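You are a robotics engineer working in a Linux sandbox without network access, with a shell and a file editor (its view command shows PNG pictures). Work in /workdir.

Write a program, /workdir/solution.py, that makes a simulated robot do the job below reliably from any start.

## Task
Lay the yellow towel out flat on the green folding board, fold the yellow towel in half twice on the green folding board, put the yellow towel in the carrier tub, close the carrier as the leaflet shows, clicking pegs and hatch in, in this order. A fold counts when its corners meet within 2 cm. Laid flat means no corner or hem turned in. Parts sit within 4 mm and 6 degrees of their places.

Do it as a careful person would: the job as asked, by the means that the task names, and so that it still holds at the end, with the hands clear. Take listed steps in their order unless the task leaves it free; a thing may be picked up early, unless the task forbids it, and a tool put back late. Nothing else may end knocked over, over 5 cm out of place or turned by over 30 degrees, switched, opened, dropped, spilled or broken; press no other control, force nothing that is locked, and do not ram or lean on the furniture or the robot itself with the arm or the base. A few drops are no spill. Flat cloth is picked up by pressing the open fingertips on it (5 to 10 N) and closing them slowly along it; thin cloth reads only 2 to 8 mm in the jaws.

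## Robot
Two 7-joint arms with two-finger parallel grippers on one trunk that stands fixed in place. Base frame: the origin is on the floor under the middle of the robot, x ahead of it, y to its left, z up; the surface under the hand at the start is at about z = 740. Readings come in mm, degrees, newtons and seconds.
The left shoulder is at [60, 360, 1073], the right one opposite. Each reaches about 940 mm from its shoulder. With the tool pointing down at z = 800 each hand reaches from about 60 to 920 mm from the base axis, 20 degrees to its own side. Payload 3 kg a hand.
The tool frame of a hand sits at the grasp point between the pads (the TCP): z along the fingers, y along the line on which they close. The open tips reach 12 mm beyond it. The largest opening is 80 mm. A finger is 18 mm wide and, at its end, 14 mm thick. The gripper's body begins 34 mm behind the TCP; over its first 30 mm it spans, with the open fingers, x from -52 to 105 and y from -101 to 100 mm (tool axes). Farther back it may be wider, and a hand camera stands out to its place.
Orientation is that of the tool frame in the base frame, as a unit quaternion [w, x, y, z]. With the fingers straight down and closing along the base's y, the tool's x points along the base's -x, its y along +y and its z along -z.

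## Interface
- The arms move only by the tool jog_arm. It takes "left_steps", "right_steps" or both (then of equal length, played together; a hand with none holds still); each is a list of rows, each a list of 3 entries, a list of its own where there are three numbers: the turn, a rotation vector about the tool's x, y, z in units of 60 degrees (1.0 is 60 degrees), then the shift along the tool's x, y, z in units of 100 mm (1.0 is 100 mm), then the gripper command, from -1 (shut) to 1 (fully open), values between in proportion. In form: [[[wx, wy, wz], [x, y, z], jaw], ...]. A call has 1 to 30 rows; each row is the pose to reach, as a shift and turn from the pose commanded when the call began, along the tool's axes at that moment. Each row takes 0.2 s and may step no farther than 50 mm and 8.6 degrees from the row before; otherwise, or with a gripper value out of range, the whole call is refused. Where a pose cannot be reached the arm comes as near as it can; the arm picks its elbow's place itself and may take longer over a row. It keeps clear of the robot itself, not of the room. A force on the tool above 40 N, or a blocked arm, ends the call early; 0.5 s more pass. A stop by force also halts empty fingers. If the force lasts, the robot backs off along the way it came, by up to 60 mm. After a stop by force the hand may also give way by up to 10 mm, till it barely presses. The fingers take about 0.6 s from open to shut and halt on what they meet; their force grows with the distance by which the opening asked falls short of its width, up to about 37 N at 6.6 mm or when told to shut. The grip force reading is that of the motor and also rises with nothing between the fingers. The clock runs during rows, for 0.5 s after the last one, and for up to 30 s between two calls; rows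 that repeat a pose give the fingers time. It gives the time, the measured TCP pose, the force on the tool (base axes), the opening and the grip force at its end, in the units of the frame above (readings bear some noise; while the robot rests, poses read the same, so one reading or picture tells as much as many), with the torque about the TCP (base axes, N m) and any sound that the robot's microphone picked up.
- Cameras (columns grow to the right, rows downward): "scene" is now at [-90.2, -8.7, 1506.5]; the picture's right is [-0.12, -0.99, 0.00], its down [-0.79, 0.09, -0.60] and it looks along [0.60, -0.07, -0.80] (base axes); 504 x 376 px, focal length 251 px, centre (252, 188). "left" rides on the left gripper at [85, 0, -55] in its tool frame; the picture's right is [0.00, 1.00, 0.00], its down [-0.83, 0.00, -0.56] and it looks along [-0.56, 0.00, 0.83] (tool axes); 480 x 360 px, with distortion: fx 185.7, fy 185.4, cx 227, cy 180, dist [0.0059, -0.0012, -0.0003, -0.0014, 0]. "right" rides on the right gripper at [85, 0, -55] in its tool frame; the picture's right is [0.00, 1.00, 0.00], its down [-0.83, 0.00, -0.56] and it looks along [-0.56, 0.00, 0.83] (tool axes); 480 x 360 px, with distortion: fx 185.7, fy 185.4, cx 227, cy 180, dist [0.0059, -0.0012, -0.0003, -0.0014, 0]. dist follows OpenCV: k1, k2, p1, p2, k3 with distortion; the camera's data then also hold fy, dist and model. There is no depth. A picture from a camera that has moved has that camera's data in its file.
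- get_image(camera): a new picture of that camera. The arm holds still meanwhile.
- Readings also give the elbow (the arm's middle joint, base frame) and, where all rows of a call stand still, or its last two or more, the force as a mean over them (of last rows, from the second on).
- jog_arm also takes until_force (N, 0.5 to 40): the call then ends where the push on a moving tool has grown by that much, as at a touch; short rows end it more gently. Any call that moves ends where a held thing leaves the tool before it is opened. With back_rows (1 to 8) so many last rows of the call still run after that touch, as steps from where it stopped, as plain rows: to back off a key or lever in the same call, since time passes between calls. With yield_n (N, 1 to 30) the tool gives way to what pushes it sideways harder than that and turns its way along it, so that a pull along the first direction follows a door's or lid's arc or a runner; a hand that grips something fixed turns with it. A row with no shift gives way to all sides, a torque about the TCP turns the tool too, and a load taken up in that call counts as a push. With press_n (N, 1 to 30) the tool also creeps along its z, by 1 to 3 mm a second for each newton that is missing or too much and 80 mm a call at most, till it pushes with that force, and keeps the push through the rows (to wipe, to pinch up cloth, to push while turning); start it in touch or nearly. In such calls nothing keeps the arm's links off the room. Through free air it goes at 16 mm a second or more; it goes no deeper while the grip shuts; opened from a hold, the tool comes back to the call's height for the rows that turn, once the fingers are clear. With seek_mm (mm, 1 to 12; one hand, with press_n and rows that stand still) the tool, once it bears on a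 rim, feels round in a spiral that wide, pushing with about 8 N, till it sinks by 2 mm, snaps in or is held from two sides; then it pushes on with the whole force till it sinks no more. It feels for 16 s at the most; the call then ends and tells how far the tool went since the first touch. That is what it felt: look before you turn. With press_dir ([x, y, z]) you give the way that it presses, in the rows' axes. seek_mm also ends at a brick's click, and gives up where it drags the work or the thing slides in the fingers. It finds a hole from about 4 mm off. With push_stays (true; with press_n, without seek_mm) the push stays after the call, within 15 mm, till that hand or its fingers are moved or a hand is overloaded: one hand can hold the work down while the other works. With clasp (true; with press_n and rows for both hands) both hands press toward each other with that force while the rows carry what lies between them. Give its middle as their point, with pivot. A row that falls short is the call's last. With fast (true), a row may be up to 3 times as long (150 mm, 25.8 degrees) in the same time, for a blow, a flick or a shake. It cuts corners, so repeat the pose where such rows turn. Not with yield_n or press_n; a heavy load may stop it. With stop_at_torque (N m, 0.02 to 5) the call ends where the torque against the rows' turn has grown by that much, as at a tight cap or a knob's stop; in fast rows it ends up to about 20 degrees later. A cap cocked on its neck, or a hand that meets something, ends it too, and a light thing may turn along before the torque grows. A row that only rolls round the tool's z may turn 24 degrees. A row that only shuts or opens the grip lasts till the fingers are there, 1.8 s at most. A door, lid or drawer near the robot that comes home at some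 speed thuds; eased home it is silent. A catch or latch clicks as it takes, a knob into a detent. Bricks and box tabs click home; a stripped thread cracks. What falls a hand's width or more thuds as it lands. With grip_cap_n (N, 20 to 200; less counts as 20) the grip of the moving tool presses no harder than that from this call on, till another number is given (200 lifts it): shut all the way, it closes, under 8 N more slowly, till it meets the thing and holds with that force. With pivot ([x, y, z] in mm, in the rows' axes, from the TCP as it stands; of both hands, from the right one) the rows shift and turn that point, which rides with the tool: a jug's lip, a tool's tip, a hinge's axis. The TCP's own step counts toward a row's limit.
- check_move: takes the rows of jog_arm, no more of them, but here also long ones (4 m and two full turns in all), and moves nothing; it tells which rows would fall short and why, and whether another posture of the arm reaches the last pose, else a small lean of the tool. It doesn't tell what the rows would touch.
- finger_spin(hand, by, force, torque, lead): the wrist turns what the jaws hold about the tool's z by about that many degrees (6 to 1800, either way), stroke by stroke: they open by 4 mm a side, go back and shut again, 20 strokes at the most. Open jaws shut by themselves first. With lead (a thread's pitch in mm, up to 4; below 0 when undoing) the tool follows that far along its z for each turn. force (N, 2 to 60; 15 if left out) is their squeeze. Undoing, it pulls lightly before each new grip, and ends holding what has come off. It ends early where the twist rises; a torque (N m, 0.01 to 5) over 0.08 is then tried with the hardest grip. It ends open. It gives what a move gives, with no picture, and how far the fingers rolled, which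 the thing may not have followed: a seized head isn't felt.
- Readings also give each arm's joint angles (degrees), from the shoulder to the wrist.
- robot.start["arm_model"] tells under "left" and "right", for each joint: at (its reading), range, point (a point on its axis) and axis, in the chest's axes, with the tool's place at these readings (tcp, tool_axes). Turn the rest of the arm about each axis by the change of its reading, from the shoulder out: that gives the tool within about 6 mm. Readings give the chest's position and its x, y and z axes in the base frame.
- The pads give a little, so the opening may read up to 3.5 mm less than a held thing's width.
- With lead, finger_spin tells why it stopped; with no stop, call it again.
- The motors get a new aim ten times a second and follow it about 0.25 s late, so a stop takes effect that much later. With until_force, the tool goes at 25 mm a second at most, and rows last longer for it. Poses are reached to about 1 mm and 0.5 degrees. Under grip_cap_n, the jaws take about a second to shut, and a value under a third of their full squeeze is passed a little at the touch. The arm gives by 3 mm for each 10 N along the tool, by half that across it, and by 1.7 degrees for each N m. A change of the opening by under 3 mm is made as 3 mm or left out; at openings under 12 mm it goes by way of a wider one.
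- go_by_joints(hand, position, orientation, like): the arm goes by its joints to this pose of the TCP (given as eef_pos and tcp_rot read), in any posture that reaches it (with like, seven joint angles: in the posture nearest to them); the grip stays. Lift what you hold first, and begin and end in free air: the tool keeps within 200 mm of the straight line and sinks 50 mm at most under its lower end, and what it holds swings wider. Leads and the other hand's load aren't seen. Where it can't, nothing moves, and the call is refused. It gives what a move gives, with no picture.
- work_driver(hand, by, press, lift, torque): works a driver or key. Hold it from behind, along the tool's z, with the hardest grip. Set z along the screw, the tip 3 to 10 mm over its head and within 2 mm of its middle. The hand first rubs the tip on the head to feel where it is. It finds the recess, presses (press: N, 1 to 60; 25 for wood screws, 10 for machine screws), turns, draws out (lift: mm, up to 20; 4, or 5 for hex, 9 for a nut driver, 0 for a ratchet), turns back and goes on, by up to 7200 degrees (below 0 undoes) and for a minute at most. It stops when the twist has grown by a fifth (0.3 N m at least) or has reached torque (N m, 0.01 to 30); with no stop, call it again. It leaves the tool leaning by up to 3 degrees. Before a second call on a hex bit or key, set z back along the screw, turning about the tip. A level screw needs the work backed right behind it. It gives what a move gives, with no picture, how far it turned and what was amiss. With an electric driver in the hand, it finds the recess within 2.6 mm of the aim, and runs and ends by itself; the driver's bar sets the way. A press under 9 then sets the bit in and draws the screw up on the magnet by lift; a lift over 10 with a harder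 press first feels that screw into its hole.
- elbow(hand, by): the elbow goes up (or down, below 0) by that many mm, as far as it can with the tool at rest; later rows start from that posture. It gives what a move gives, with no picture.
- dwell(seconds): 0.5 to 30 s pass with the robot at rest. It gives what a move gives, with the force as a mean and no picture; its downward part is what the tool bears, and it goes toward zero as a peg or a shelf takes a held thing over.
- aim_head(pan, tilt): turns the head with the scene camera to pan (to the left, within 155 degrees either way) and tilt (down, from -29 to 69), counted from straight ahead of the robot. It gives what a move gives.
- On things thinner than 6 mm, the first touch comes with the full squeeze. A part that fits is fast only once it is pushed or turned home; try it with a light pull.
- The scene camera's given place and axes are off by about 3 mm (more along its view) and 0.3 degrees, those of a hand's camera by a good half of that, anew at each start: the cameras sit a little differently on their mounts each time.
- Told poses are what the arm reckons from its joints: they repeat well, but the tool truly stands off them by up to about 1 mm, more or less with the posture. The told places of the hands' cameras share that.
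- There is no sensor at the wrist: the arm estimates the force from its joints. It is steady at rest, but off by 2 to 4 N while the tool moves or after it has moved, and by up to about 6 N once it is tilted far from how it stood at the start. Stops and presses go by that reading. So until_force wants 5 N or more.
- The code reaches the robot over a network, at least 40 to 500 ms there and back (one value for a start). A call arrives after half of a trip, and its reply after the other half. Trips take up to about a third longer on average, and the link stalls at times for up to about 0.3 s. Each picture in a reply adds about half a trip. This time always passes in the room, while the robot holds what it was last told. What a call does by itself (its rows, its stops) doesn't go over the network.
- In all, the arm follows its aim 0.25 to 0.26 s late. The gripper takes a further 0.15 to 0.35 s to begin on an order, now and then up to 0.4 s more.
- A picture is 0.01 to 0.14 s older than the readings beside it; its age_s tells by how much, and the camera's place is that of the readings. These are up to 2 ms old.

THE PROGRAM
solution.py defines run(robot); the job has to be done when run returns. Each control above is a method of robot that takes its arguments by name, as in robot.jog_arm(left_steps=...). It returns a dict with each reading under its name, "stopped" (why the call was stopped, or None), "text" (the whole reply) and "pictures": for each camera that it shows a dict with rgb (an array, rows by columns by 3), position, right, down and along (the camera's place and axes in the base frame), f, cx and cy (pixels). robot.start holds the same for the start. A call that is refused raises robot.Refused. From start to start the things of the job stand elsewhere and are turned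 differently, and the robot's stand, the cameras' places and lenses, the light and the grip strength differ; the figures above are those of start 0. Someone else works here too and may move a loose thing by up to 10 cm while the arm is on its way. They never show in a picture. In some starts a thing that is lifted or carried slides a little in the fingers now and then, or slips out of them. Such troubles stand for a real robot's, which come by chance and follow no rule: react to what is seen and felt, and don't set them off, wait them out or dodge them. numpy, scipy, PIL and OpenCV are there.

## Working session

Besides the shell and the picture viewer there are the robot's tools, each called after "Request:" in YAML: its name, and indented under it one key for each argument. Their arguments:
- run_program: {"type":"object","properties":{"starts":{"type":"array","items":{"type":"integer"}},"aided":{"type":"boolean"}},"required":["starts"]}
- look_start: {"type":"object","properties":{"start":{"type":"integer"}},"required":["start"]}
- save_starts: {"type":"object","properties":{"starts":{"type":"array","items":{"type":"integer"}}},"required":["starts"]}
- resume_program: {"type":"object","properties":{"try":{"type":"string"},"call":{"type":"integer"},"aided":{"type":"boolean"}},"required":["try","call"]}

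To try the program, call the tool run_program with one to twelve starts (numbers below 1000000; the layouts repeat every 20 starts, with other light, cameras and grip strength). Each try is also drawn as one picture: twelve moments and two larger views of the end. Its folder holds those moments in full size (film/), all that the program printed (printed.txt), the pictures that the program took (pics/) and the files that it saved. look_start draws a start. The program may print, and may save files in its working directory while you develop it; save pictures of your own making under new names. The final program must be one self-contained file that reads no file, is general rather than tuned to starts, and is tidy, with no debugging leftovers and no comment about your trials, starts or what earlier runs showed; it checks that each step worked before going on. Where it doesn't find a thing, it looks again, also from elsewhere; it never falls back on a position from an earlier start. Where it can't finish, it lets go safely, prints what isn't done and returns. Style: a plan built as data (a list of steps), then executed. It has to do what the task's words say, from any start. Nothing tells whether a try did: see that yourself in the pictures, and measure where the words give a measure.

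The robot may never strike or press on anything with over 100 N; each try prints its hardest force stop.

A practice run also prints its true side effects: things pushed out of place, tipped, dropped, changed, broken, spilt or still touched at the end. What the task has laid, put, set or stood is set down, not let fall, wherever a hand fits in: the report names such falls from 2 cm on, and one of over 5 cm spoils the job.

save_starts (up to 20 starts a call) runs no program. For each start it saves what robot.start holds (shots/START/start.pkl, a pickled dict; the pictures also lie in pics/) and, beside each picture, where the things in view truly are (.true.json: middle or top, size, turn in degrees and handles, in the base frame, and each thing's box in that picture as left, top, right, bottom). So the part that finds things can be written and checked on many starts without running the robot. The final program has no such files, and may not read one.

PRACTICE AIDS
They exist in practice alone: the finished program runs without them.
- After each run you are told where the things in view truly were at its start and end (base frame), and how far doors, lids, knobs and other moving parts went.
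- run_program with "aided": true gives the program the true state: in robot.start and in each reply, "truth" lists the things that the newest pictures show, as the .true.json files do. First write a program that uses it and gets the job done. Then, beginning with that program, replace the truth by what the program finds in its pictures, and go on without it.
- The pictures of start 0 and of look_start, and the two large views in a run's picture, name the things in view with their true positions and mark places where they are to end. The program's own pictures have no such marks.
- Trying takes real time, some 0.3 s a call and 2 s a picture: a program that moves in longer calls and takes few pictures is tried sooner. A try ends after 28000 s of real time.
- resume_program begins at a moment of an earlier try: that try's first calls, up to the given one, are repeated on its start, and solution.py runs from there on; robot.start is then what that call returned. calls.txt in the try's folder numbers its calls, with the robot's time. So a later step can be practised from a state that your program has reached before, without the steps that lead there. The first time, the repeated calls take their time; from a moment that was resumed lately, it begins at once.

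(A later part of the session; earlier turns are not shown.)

Request:
run_program:
  starts: [0]

```text
start 0: the program ran to its end; ended at 62 s after 45 calls; force stops 0; side effects: none; picture: runs/002_start0/film.png
truly, at the start (base frame, mm): yellow towel middle [444.0, 5.0, 764.0], its own corners [[580.0, -128.0, 759.0], [565.0, 176.0, 759.0], [404.0, 37.0, 764.0], [322.0, -129.0, 759.0]], 77% lying open; green folding board top [422.0, -27.0, 756.0], turned 90.0 degrees; carrier tub top [448.0, 328.0, 744.0], turned -90.0 degrees; carrier cover middle [465.0, -421.0, 795.0], turned 179.0 degrees; drinking bottle middle [643.0, 28.0, 757.0], turned 43.0 degrees; cover peg middle [653.0, 325.0, 750.0], turned 34.0 degrees; cover peg middle [649.0, 112.0, 750.0], turned 96.0 degrees; feeding hatch middle [657.0, -285.0, 776.0], turned 102.0 degrees; peg block middle [635.0, 213.0, 751.0], turned -90.0 degrees; carrier tub middle [448.0, 328.0, 771.0], turned -90.0 degrees; bottle block middle [650.0, -253.0, 757.0], turned -78.0 degrees; leaflet middle [813.0, 35.0, 873.0], turned -90.0 degrees; green folding board middle [422.0, -27.0, 748.0], turned -90.0 degrees
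truly, at the end (base frame, mm): yellow towel middle [444.0, 5.0, 764.0], its own corners [[580.0, -128.0, 759.0], [565.0, 176.0, 759.0], [404.0, 37.0, 764.0], [322.0, -129.0, 759.0]], 77% lying open; green folding board top [422.0, -27.0, 756.0], turned 90.0 degrees; carrier tub top [448.0, 328.0, 744.0], turned -90.0 degrees; carrier cover middle [465.0, -421.0, 795.0], turned 179.0 degrees; drinking bottle middle [643.0, 28.0, 757.0], turned 43.0 degrees; cover peg middle [653.0, 325.0, 750.0], turned 34.0 degrees; cover peg middle [649.0, 112.0, 750.0], turned 96.0 degrees; feeding hatch middle [657.0, -285.0, 776.0], turned 102.0 degrees; carrier tub middle [448.0, 328.0, 771.0], turned -90.0 degrees; peg block middle [635.0, 213.0, 751.0], turned -90.0 degrees; bottle block middle [650.0, -253.0, 757.0], turned -78.0 degrees
 -0.2 -1.8] 0.58 F [-0.8, 2.1, 1.8] op 80.0 stop None J [10.7, 37.0, 12.7, 106.3, -13.3, 38.1, 31.4] pics [] t 24.6 real 4.0
pic 1.1196792125701904
left to [638.1  28.  834.3] err [-0.4  0.2  1.4] 0.4 F [-0.2, 2.7, 0.7] op 80.0 stop None J [17.1, 39.0, 14.1, 99.6, -12.5, 43.2, 37.1] pics [] t 26.4 real 3.0
pic 1.0851304531097412
left to [590.7 328.  869. ] err [-0.7 -1.5 -0.5] 0.34 F [2.0, 1.9, 1.1] op 80.0 stop None J [-9.2, 16.4, 12.4, 131.3, -6.8, 32.8, 8.6] pics [] t 29.9 real 6.4
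pic 1.2344090938568115
left to [329.3 328.  864.6] err [0.3 0.8 0.3] 0.23 F [1.0, 2.1, 0.8] op 80.0 stop None J [-7.9, -11.9, 14.7, 165.6, 7.2, 46.1, 0.1] pics [] t 33.1 real 5.8
pic 1.1261272430419922
left to [486.7 328.  986.8] err [-0.5  0.1  0.3] 0.13 F [1.1, 1.4, 2.1] op 80.0 stop None J [-9.5, 6.3, 13.2, 121.8, 0.8, 86.0, 3.8] pics [] t 35.2 real 3.1
pic 1.1814823150634766
left to [478.7  20.  946.8] err [ 0.4 -0.7  0.4] 0.24 F [0.2, 2.6, 1.4] op 80.0 stop None J [8.8, 26.1, 27.3, 103.8, 7.7, 80.9, 33.4] pics [] t 38.0 real 4.9
pic 1.1463043689727783
left to [ 450.  400. 1050.] err [-0.8  1.6 -2.2] 0.41 F [-0.1, 1.0, -0.2] op 80.0 stop None J [-11.4, -26.1, 4.9, 148.7, 3.0, 57.4, -8.9] pics [] t 41.0 real 5.9
right to [ 503.8 -421.   966.8] err [-0.   0.1  0.1] 0.24 F [-1.6, -0.2, -1.0] op 80.0 stop None J [3.2, 11.1, -9.9, 118.5, -2.0, 84.3, -6.3] pics [] t 42.8 real 3.6
pic 1.015556812286377
right to [ 384.  -421.   949.8] err [-0.6 -0.6  0.1] 0.24 F [1.2, 1.4, -2.8] op 80.0 stop None J [-2.1, -33.0, -12.5, 173.2, -9.2, 29.5, -5.5] pics [] t 45.2 real 4.2
pic 1.0257303714752197
right to [ 465.  -236.5  854.4] err [-0.4 -0.4 -1.4] 0.28 F [0.8, -0.4, -1.6] op 80.0 stop None J [-70.8, -54.5, 102.1, 143.2, 50.8, 49.4, 79.5] pics [] t 50.0 real 5.8
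pic 1.6790528297424316
right to [ 500. -250. 1000.] err [0.  0.3 0.7] 0.28 F [1.2, -0.5, -1.1] op 80.0 stop None J [-52.6, -25.2, 65.1, 140.6, 28.5, 54.2, -7.5] pics [] t 53.5 real 2.8
right to [ 639.5 -253.   855.6] err [ 0.1 -0.2  0.6] 0.28 F [-0.5, 0.4, -1.8] op 80.0 stop None J [-121.2, -38.1, 129.9, 116.1, 41.5, 45.6, -16.5] pics [] t 55.6 real 1.8
pic 1.253636121749878
right to [ 604.3 -253.   843.1] err [-0.2 -0.4 -0.6] 0.57 F [3.3, 1.7, -1.5] op 80.0 stop None J [-126.1, -29.4, 148.4, 130.9, 79.6, 3.0, -50.1] pics [] t 57.5 real 1.3
pic 0.9731478691101074
right to [ 450. -450. 1050.] err [1.1 1.6 0.5] 0.23 F [0.7, 0.4, -1.1] op 80.0 stop None J [-64.3, -36.4, 47.8, 145.4, 29.2, 64.1, -36.1] pics [] t 61.2 real 2.5
taken
```

```bash
cd /workdir; ls runs runs/002_start0 runs/002_start0/pics; head -40 runs/002_start0/printed.txt; head -5 runs/002_start0/calls.txt
cat > dev/mont.py <<'EOF'
import sys, cv2, numpy as np, glob, os
# mont.py out cols scale files...
out, cols, sc = sys.argv[1], int(sys.argv[2]), float(sys.argv[3])
ims=[]
for f in sys.argv[4:]:
    im=cv2.imread(f)
    if im is None: continue
    im=cv2.resize(im,None,fx=sc,fy=sc,interpolation=cv2.INTER_CUBIC if sc>1 else cv2.INTER_AREA)
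    if os.environ.get('FLIP') and 'scene' not in f: im=im[::-1,::-1].copy()
    cv2.putText(im,os.path.basename(f)[:-4],(5,18),0,0.55,(0,0,255),2)
    ims.append(im)
H=max(i.shape[0] for i in ims); W=max(i.shape[1] for i in ims)
rows=(len(ims)+cols-1)//cols
M=np.zeros((rows*H,cols*W,3),np.uint8)
for k,i in enumerate(ims): M[k//cols*H:k//cols*H+i.shape[0],k%cols*W:k%cols*W+i.shape[1]]=i
cv2.imwrite(out,M)
EOF
cd runs/002_start0/pics; F=($(ls *.png | grep -v ^000)); FLIP=1 python3 /workdir/dev/mont.py /workdir/v/a.png 2 2 ${F[@]:0:4};  FLIP=1 python3 /workdir/dev/mont.py /workdir/v/b.png 2 2 ${F[@]:4:4}
```

```text
runs:
002_start0

runs/002_start0:
calls.txt
film
film.png
pics
printed.txt
solution.py

runs/002_start0/pics:
000_left.json
000_left.png
000_right.json
000_right.png
000_scene.json
000_scene.png
005_left.json
005_left.png
007_left.json
007_left.png
009_left.json
009_left.png
012_left.json
012_left.png
014_left.json
014_left.png
016_left.json
016_left.png
019_left.json
019_left.png
022_left.json
022_left.png
025_left.json
025_left.png
027_left.json
027_left.png
030_left.json
030_left.png
032_left.json
032_left.png
035_left.json
035_left.png
037_left.json
037_left.png
041_right.json
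041_right.png
043_right.json
043_right.png
046_right.json
046_right.png
050_right.json
050_right.png
052_right.json
052_right.png
055_scene.json
055_scene.png
right to [ 450. -400. 1050.] err [-0.3 -0.3 -0.5] 0.28 F [0.6, -0.9, -1.4] op 80.0 stop None J [3.2, -26.4, -8.8, 148.6, -4.4, 57.6, -2.4] pics [] t 2.0 real 2.1
time: 2.0
left_eef_pos: [608.0, 280.3, 997.3]
left_tcp_rot: [0.0, -0.001, 1.0, -0.001]
left_contact_force: [0.7, 1.1, -0.2]
left_wrist_torque: [-0.27, 0.02, -0.09]
left_opening: 80.0
left_gripper_force: 0.1
left_joint angles: [4.6, 5.8, 3.7, 122.8, -0.4, 51.4, 8.7]
left_elbow: [173.0, 346.1, 1378.9]
right_eef_pos: [449.7, -400.3, 1049.5]
right_tcp_rot: [0.001, -0.001, 1.0, 0.002]
right_contact_force: [0.6, -0.9, -1.4]
right_wrist_torque: [-0.04, 0.22, -0.26]
right_opening: 80.0
right_gripper_force: 0.1
right_joint angles: [3.2, -26.4, -8.8, 148.6, -4.4, 57.6, -2.4]
right_elbow: [-7.1, -376.1, 1391.8]
right joints allow a turn about the tool's z of: [170.0, -250.0]
chest position: [0.1, 0.2, 1073.1]
chest axes: [[1.0, -0.0001, -0.0001], [0.0001, 1.0, -0.0001], [0.0001, 0.0001, 1.0]]
head pan, tilt: [-6.7, 52.8]
left to [ 520.  200. 1030.] err [ 0.   0.1 -1. ] 0.26 F [-0.2, 2.5, 0.1] op 80.0 stop None J [10.0, -7.7, 9.1, 133.9, 1.4, 53.5, 18.3] pics [] t 3.6 real 2.6
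left to [669.   35.  985.3] err [-1.3 -0.7  1.2] 0.46 F [0.1, 1.1, 0.2] op 80.0 stop None J [22.0, 20.8, 7.1, 111.0, -36.1, 27.1, 57.3] pics [] t 5.5 real 1.9
pic 1.2122344970703125
left to [792.1 150.  985.7] err [ 0.5  0.  -0.1] 0.36 F [0.4, -0.4, -0.6] op 80.0 stop None J [8.4, 31.9, 8.9, 95.6, -26.6, 26.8, 35.6] pics [] t 7.6 real 2.4
pic 0.7901501655578613
left to [792.1  35.  985.7] err [1.1 2.1 0.3] 0.37 F [1.1, 0.7, -0.2] op 80.0 stop None J [19.5, 39.3, 6.9, 82.3, -28.7, 34.8, 44.5] pics [] t 10.1 real 1.7
pic 0.7915465831756592
left to [792.1 -80.  985.7] err [ 0.2 -1.2 -0.3] 0.37 F [-0.2, 0.7, 1.2] op 80.0 stop None J [29.8, 53.6, 6.3, 57.1, -28.0, 47.6, 47.9] pics [] t 12.5 real 1.9
pic 1.014540433883667
left to [745.2 -80.  888.4] err [-0.3  0.  -0. ] 0.33 F [-0.1, 1.9, 1.4] op 80.0 stop None J [27.6, 56.1, 10.5, 63.0, -22.0, 50.2, 44.9] pics [] t 14.3 real 1.6
pic 0.7964673042297363
left to [745.2  35.  888.4] err [ 0.2 -0.8  0.5] 0.24 F [0.5, 0.7, 0.3] op 80.0 stop None J [16.3, 43.8, 12.3, 85.6, -23.2, 39.5, 40.5] pics [] t 15.9 real 1.6
pic 0.7509486675262451
left to [745.2 150.  888.4] err [ 0.2  0.1 -0.5] 0.24 F [0.3, 0.6, 1.1] op 80.0 stop None J [6.2, 36.6, 12.4, 98.8, -21.2, 32.3, 31.7] pics [] t 17.6 real 1.1
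pic 1.159135103225708
left to [ 520.  200. 1000.] err [ 0.3 -0.2  1.3] 0.28 F [1.1, 0.8, -0.3] op 80.0 stop None J [-1.2, -5.4, 20.2, 135.6, 2.7, 49.6, 17.4] pics [] t 20.2 real 1.8
left to [653.7 325.  819. ] err [-0.5  0.5  0.2] 0.43 F [0.5, 1.1, 1.6] op 80.0 stop None J [-9.1, 30.9, 12.2, 116.8, -11.0, 33.6, 10.8] pics [] t 22.3 real 1.6
pic 0.8212921619415283
1 2.0 s jog_arm
2 3.6 s jog_arm
3 5.5 s jog_arm
4 5.8 s get_image
5 7.6 s jog_arm
```

View /workdir/v/a.png

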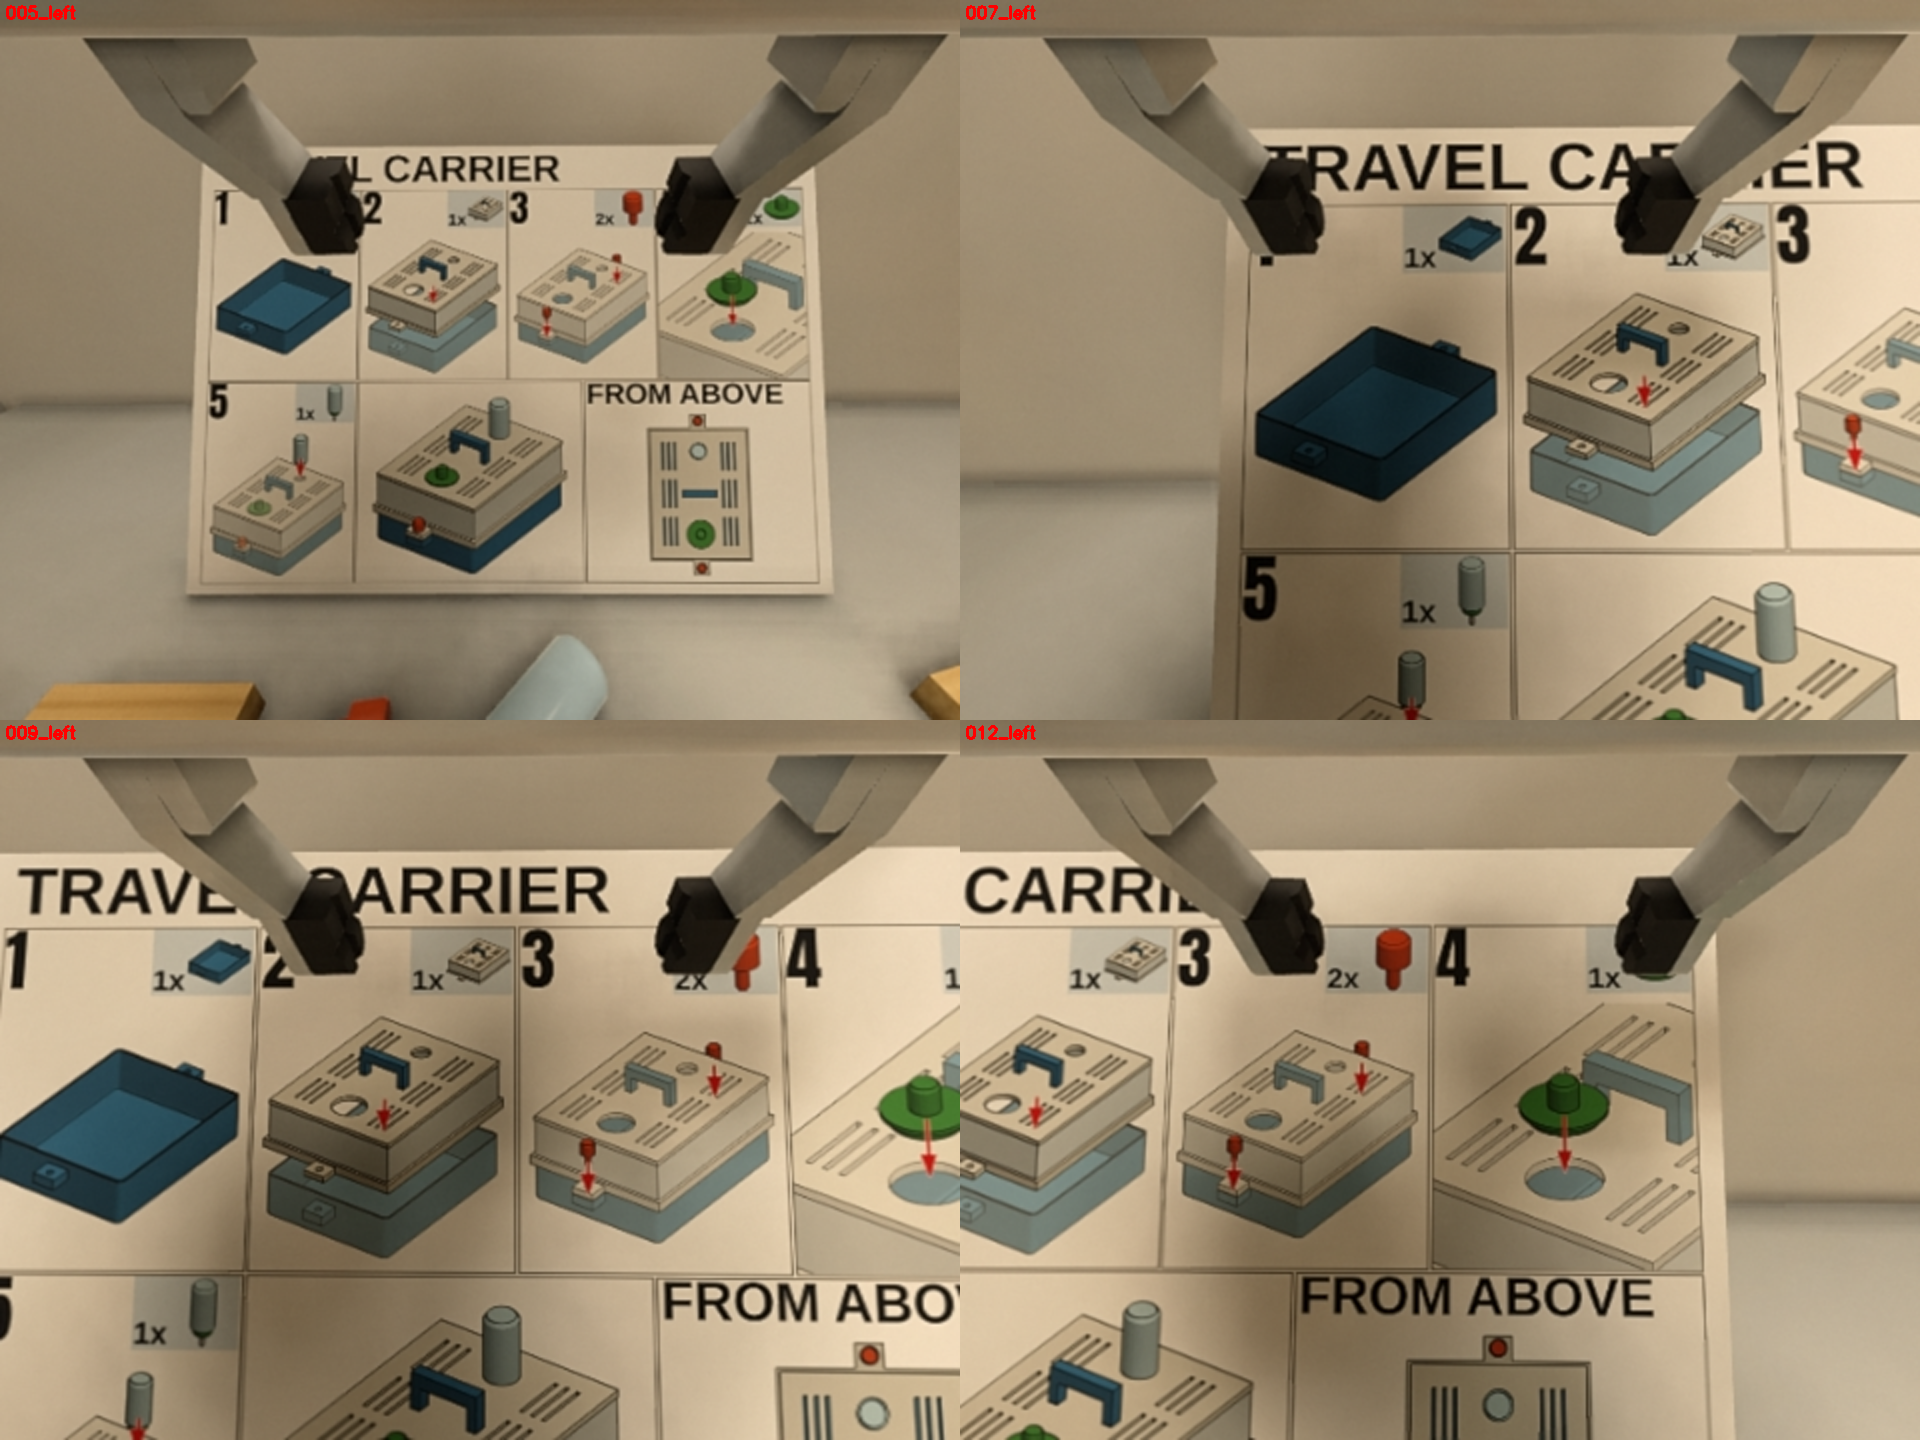

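View /workdir/v/b.png

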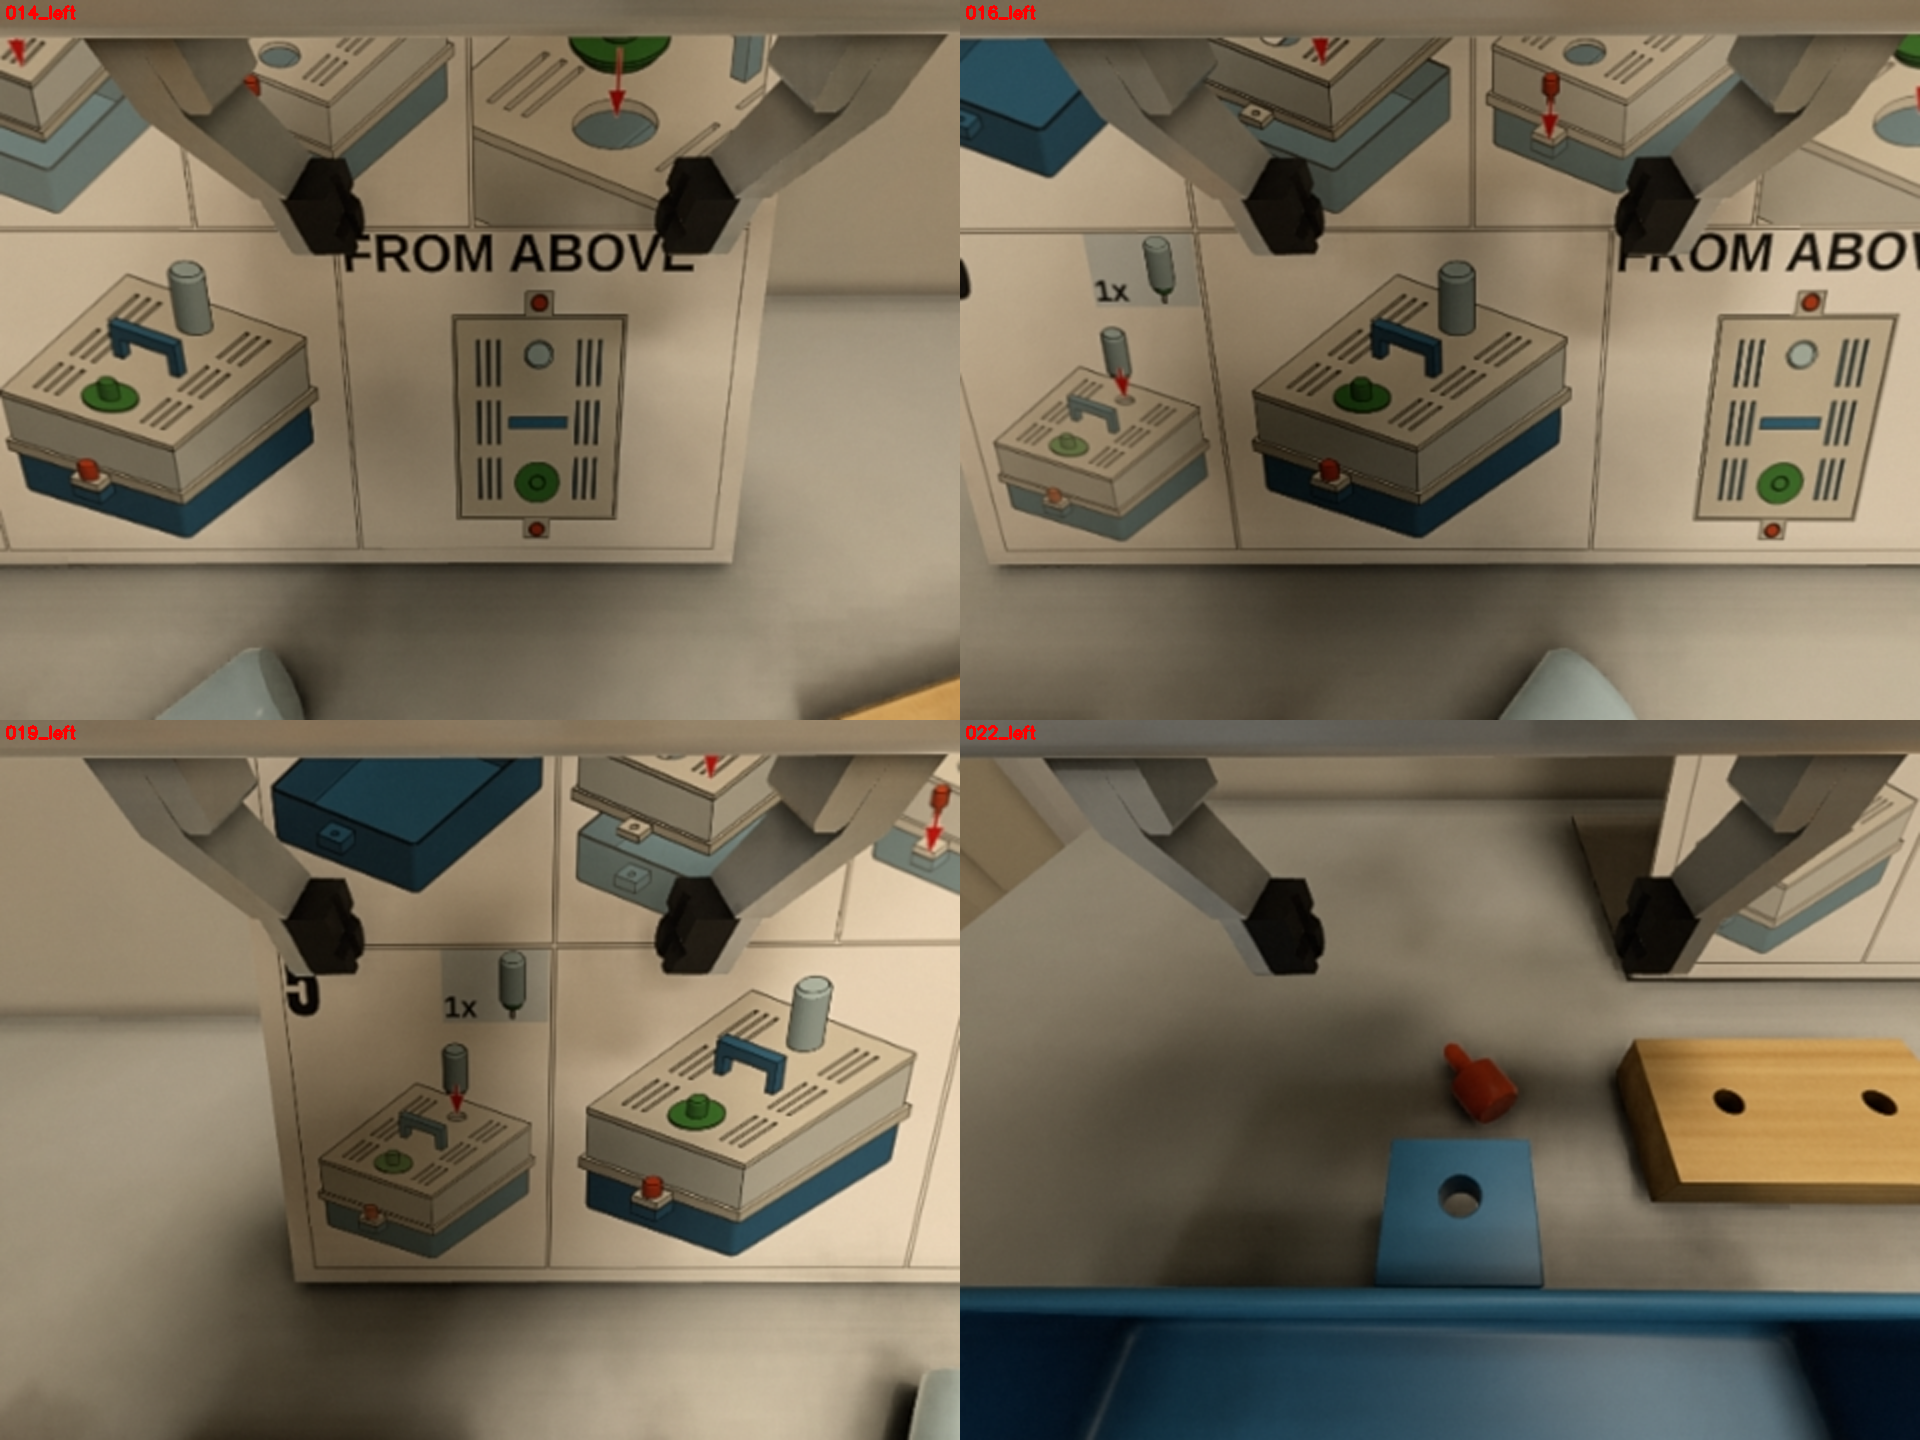

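```bash
cd /workdir/runs/002_start0/pics; F=($(ls *.png | grep -v ^000)); FLIP=1 python3 /workdir/dev/mont.py /workdir/v/a.png 3 1.35 ${F[@]:8:6};  FLIP=1 python3 /workdir/dev/mont.py /workdir/v/b.png 3 1.35 ${F[@]:14:6}
```

```text
(no output)
```

View /workdir/v/a.png

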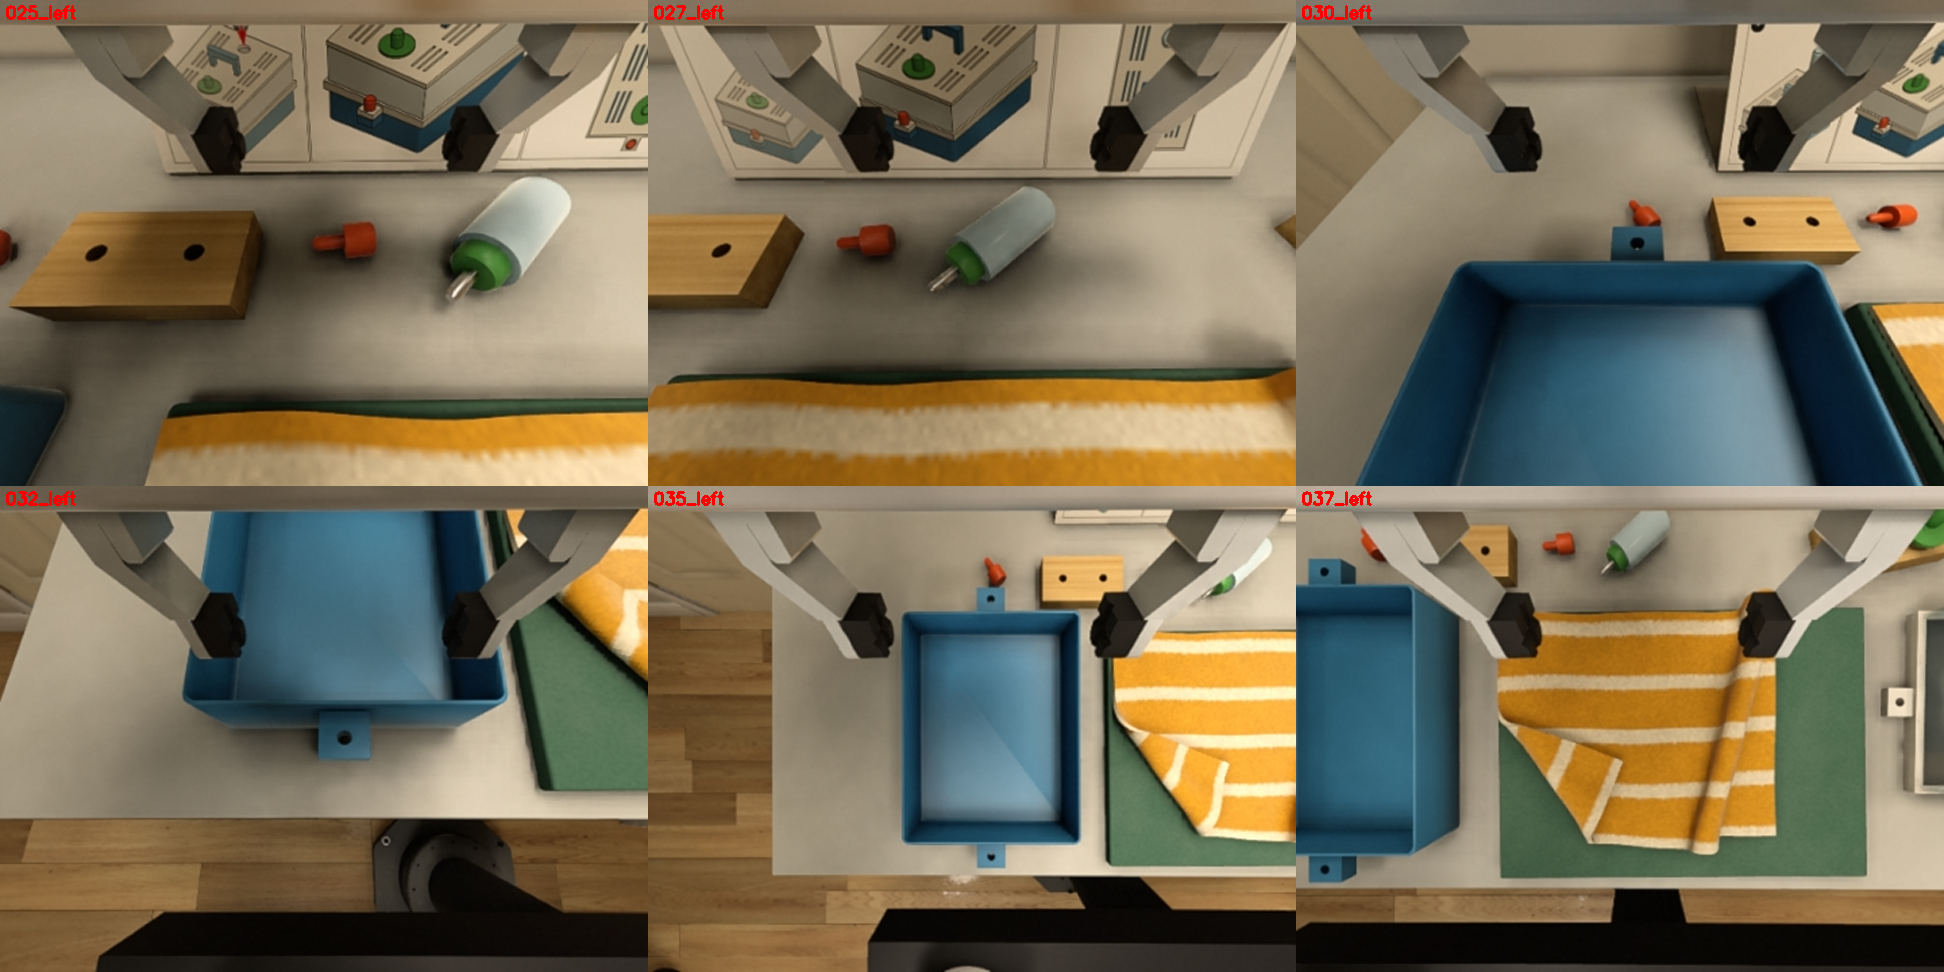

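View /workdir/v/b.png

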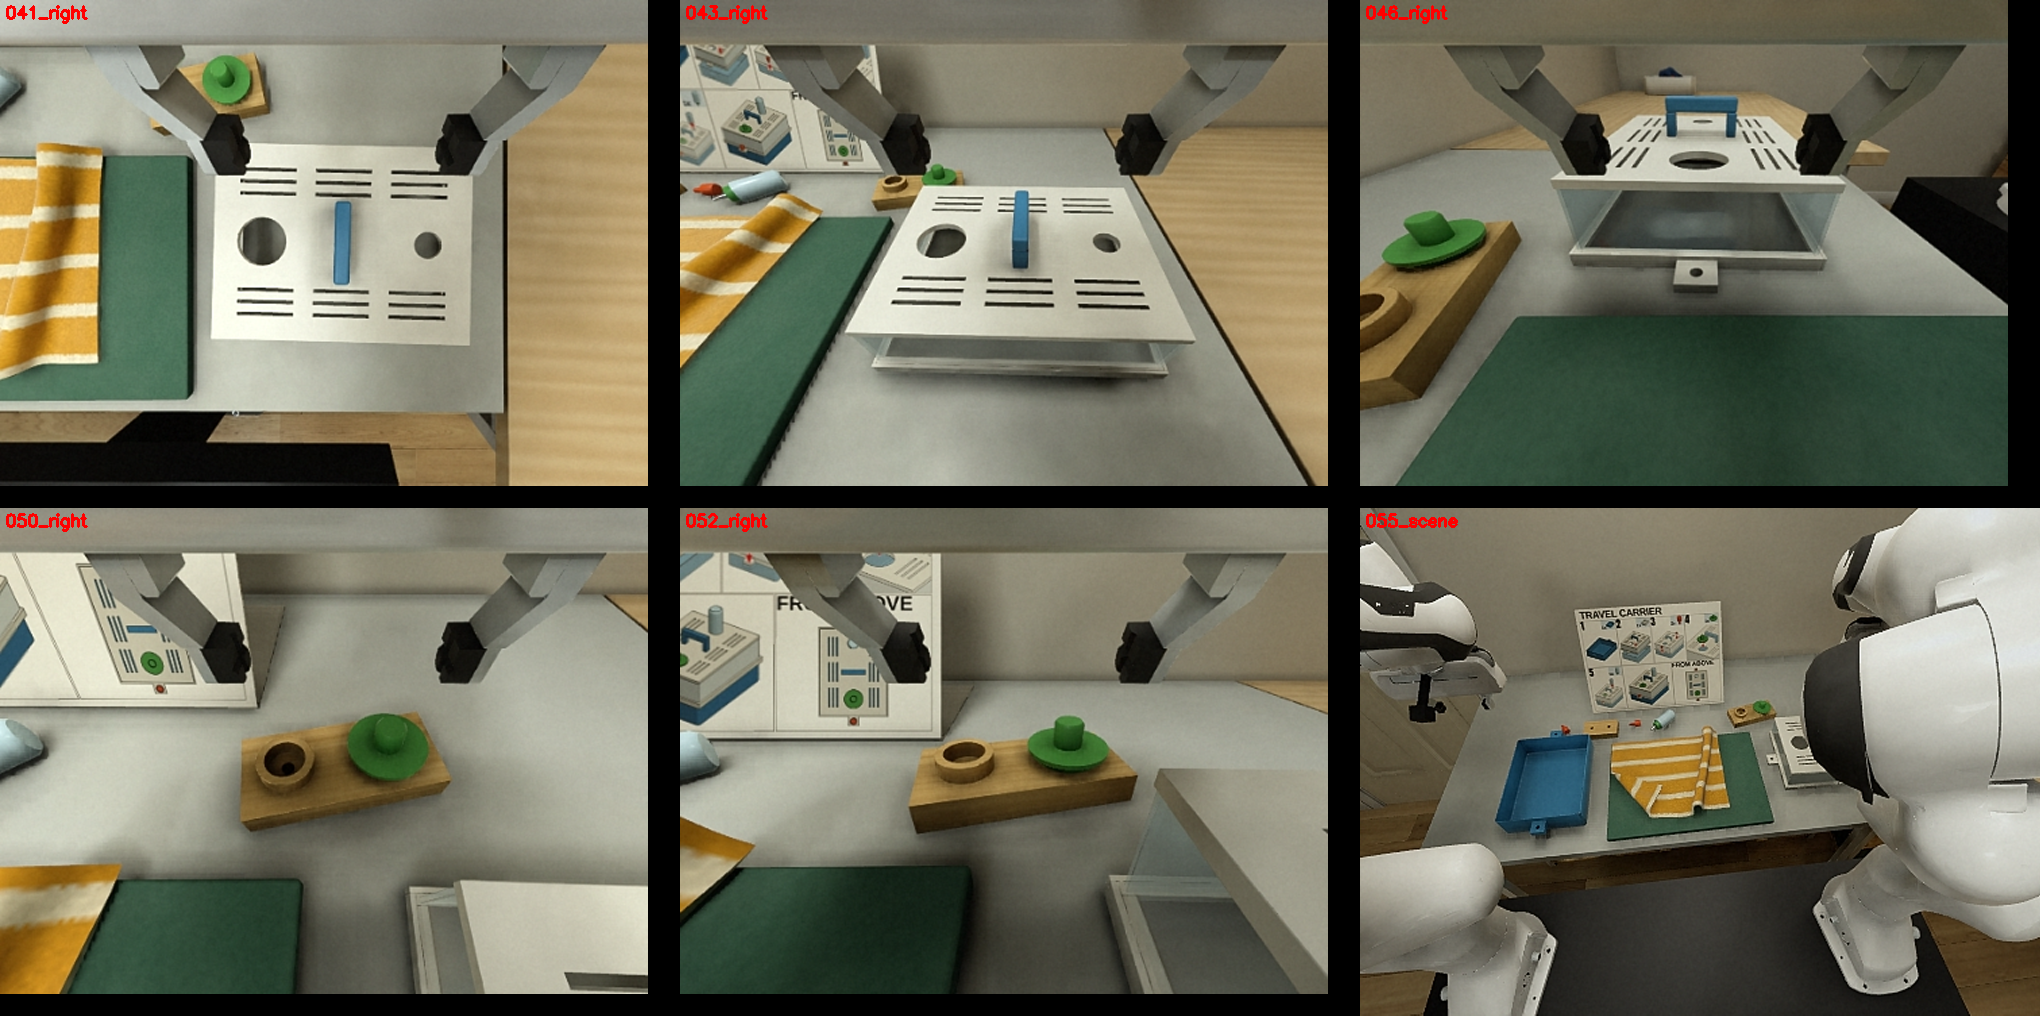

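View /workdir/runs/002_start0/film.png

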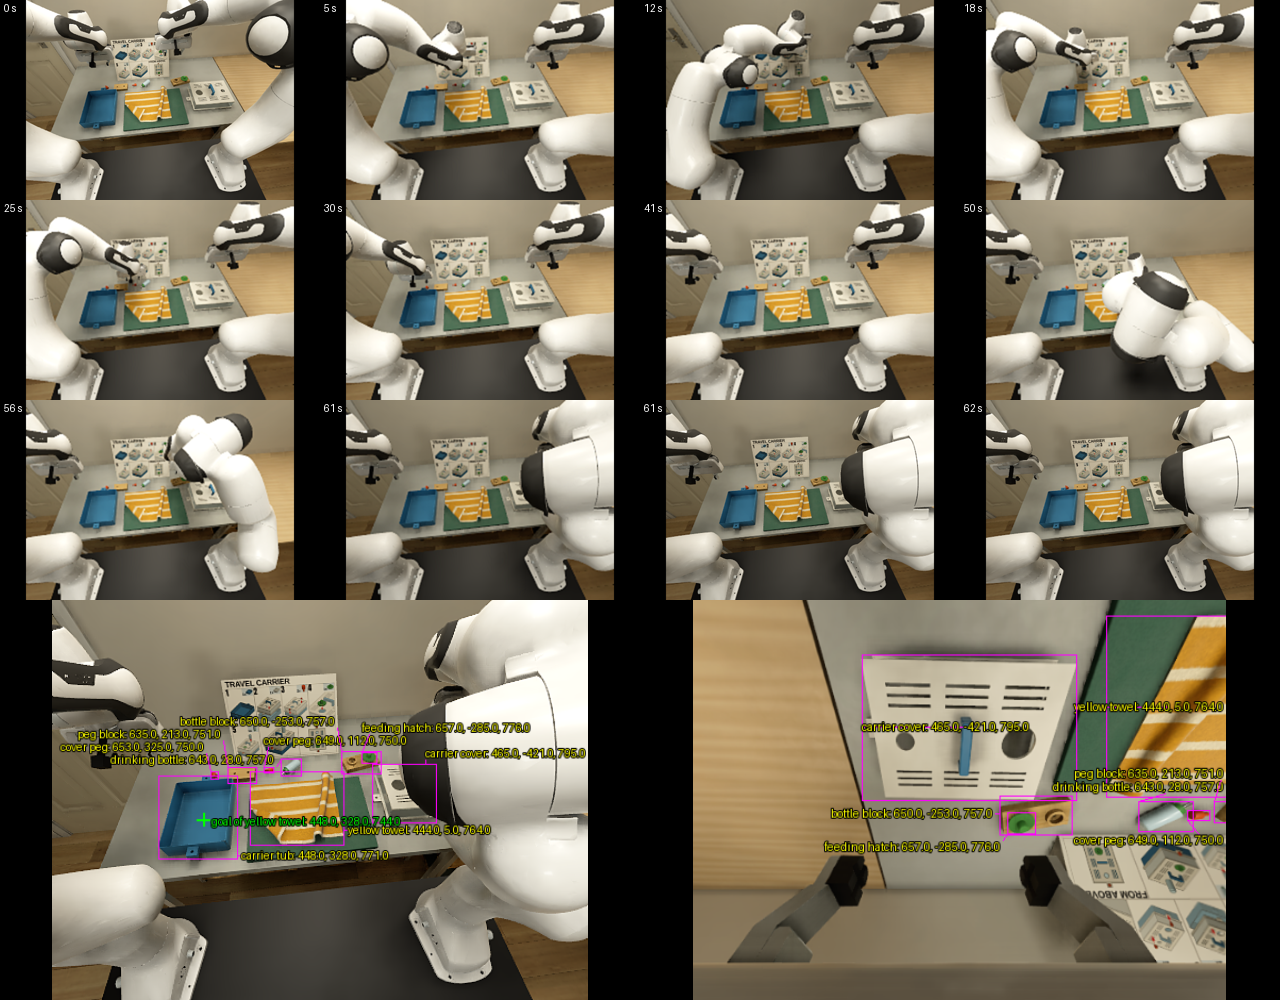

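```bash
cd /workdir/dev; cat > vt.py <<'EOF'
import json, cv2, numpy as np
def load(path):
    d=json.load(open(path[:-4]+'.json'))
    d={k:(np.array(v,float) if isinstance(v,list) else v) for k,v in d.items()}
    d['rgb']=cv2.imread(path)[...,::-1].copy()
    return d
def KD(p):
    return np.array([[p['f'],0,p['cx']],[0,p.get('fy',p['f']),p['cy']],[0,0,1.]]), np.array(p.get('dist',np.zeros(5)),float)
def proj(p,X):
    X=np.asarray(X,float); d=X-p['position']
    z=d@p['along']; x=d@p['right']/z; y=d@p['down']/z
    K,(k1,k2,p1,p2,k3)=KD(p); r2=x*x+y*y; g=1+r2*(k1+r2*(k2+r2*k3))
    xd=x*g+2*p1*x*y+p2*(r2+2*x*x); yd=y*g+p1*(r2+2*y*y)+2*p2*x*y
    return np.stack([K[0,0]*xd+K[0,2],K[1,1]*yd+K[1,2]],-1)
def ray(p,uv):
    K,D=KD(p); n=cv2.undistortPoints(np.asarray(uv,float).reshape(-1,1,2),K,D).reshape(-1,2)
    return (n[:,:1]*p['right']+n[:,1:]*p['down']+p['along']).reshape(np.shape(uv)[:-1]+(3,))
def onz(p,uv,z):
    r=ray(p,uv); return p['position']+r*((z-p['position'][2])/r[...,2:])
def plane(p,o,a,b,ra,rb,res):
    """picture of the plane o + u a + v b; columns u in ra, rows v in rb"""
    u=np.arange(ra[0],ra[1],res); v=np.arange(rb[0],rb[1],res)
    X=np.array(o,float)+u[None,:,None]*np.array(a,float)+v[:,None,None]*np.array(b,float)
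    m=proj(p,X).astype(np.float32)
    return cv2.remap(p['rgb'],m[...,0],m[...,1],cv2.INTER_CUBIC)
def top(p,c,z,w,h,res,grid=10):
    im=plane(p,[c[0],c[1],z],[0,-1,0],[-1,0,0],(-w,w),(-h,h),res).copy()
    return gridded(im,w,h,res,grid)
def gridded(im,w,h,res,grid):
    if grid:
        ov=im.copy()
        for k in range(-int(w//grid),int(w//grid)+1):
            x=int(round((k*grid+w)/res)); cv2.line(ov,(x,0),(x,9999),(255,0,0) if k==0 else (255,255,0) if k%5==0 else (0,255,255),1)
        for k in range(-int(h//grid),int(h//grid)+1):
            y=int(round((k*grid+h)/res)); cv2.line(ov,(0,y),(9999,y),(255,0,0) if k==0 else (255,255,0) if k%5==0 else (0,255,255),1)
        im=cv2.addWeighted(im,0.7,ov,0.3,0)
    return im
def save(name,ims,cols=None):
    if not isinstance(ims,list): ims=[ims]
    cols=cols or len(ims)
    H=max(i.shape[0] for i in ims); W=max(i.shape[1] for i in ims); rows=(len(ims)+cols-1)//cols
    M=np.zeros((rows*H,cols*W,3),np.uint8)
    for k,i in enumerate(ims):
        if i.ndim==2: i=np.dstack([i]*3)
        M[k//cols*H:k//cols*H+i.shape[0],k%cols*W:k%cols*W+i.shape[1]]=i
    cv2.imwrite('/workdir/v/'+name+'.png',M[...,::-1])
def tri(obs):
    A=np.zeros((3,3));b=np.zeros(3)
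    for p,uv in obs:
        r=ray(p,np.array(uv,float)); r/=np.linalg.norm(r); M=np.eye(3)-np.outer(r,r); A+=M; b+=M@p['position']
    return np.linalg.solve(A,b)
EOF
cat > m1.py <<'EOF'
from vt import *
P={n:load(f'/workdir/runs/002_start0/pics/{n}.png') for n in ['022_left','025_left','027_left','030_left','032_left','035_left','037_left','041_right','043_right','046_right','050_right','052_right']}
def blob(p,uv,r,dark=True):
    # centroid of dark blob near uv
    u,v=int(uv[0]),int(uv[1]); w=p['rgb'][v-r:v+r+1,u-r:u+r+1].astype(float).sum(2)
    m=w<(w.min()+np.median(w))/2
    ys,xs=np.nonzero(m); return np.array([xs.mean()+u-r,ys.mean()+v-r])
def un(x,y,ox,oy,s): return np.array([479-((x-ox+.5)/s-.5),359-((y-oy+.5)/s-.5)])
far=[(P['022_left'],un(1459,1195,960,720,2)),(P['030_left'],un(1637,242.5,1296,0,1.35)),(P['035_left'],un(990.5,599,648,486,1.35)),(P['037_left'],un(1324,571,1296,486,1.35))]
print('far lug',tri(far))
near=[(P['032_left'],un(344,737,0,486,1.35)),(P['035_left'],un(991,857,648,486,1.35)),(P['037_left'],un(1324,869,1296,486,1.35))]
print('near lug',tri(near))
print('big',tri([(P['041_right'],un(261.5,241,0,0,1.35)),(P['043_right'],un(941,241.5,680,0,1.35)),(P['046_right'],un(1698.5,160,1360,0,1.35))]))
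print('small',tri([(P['041_right'],un(427.5,245,0,0,1.35)),(P['043_right'],un(1106,243,680,0,1.35)),(P['046_right'],un(1702,121,1360,0,1.35))]))
print('cover lug',tri([(P['037_left'],un(1899,702,1296,486,1.35)),(P['046_right'],un(1696,271.5,1360,0,1.35))]))
print('pegblock',tri([(P['025_left'],un(96,252,0,0,1.35)),(P['030_left'],un(1749,221,1296,0,1.35)),(P['035_left'],un(1063,578,648,486,1.35))]),tri([(P['025_left'],un(194,252,0,0,1.35)),(P['030_left'],un(1812,221,1296,0,1.35)),(P['035_left'],un(1103,578,648,486,1.35))]))
EOF
python3 m1.py
```

```text
far lug [592.77500068 326.89619551 794.4833456 ]
near lug [300.77222203 326.55774243 794.78410763]
big [ 466.05882825 -343.0830775   809.53653979]
small [ 462.50661664 -507.6326968   810.13847705]
cover lug [ 468.82882469 -295.02790636  734.03421077]
pegblock [633.12403846 236.16372559 765.7270435 ] [632.81964995 186.27372774 765.86065423]
```

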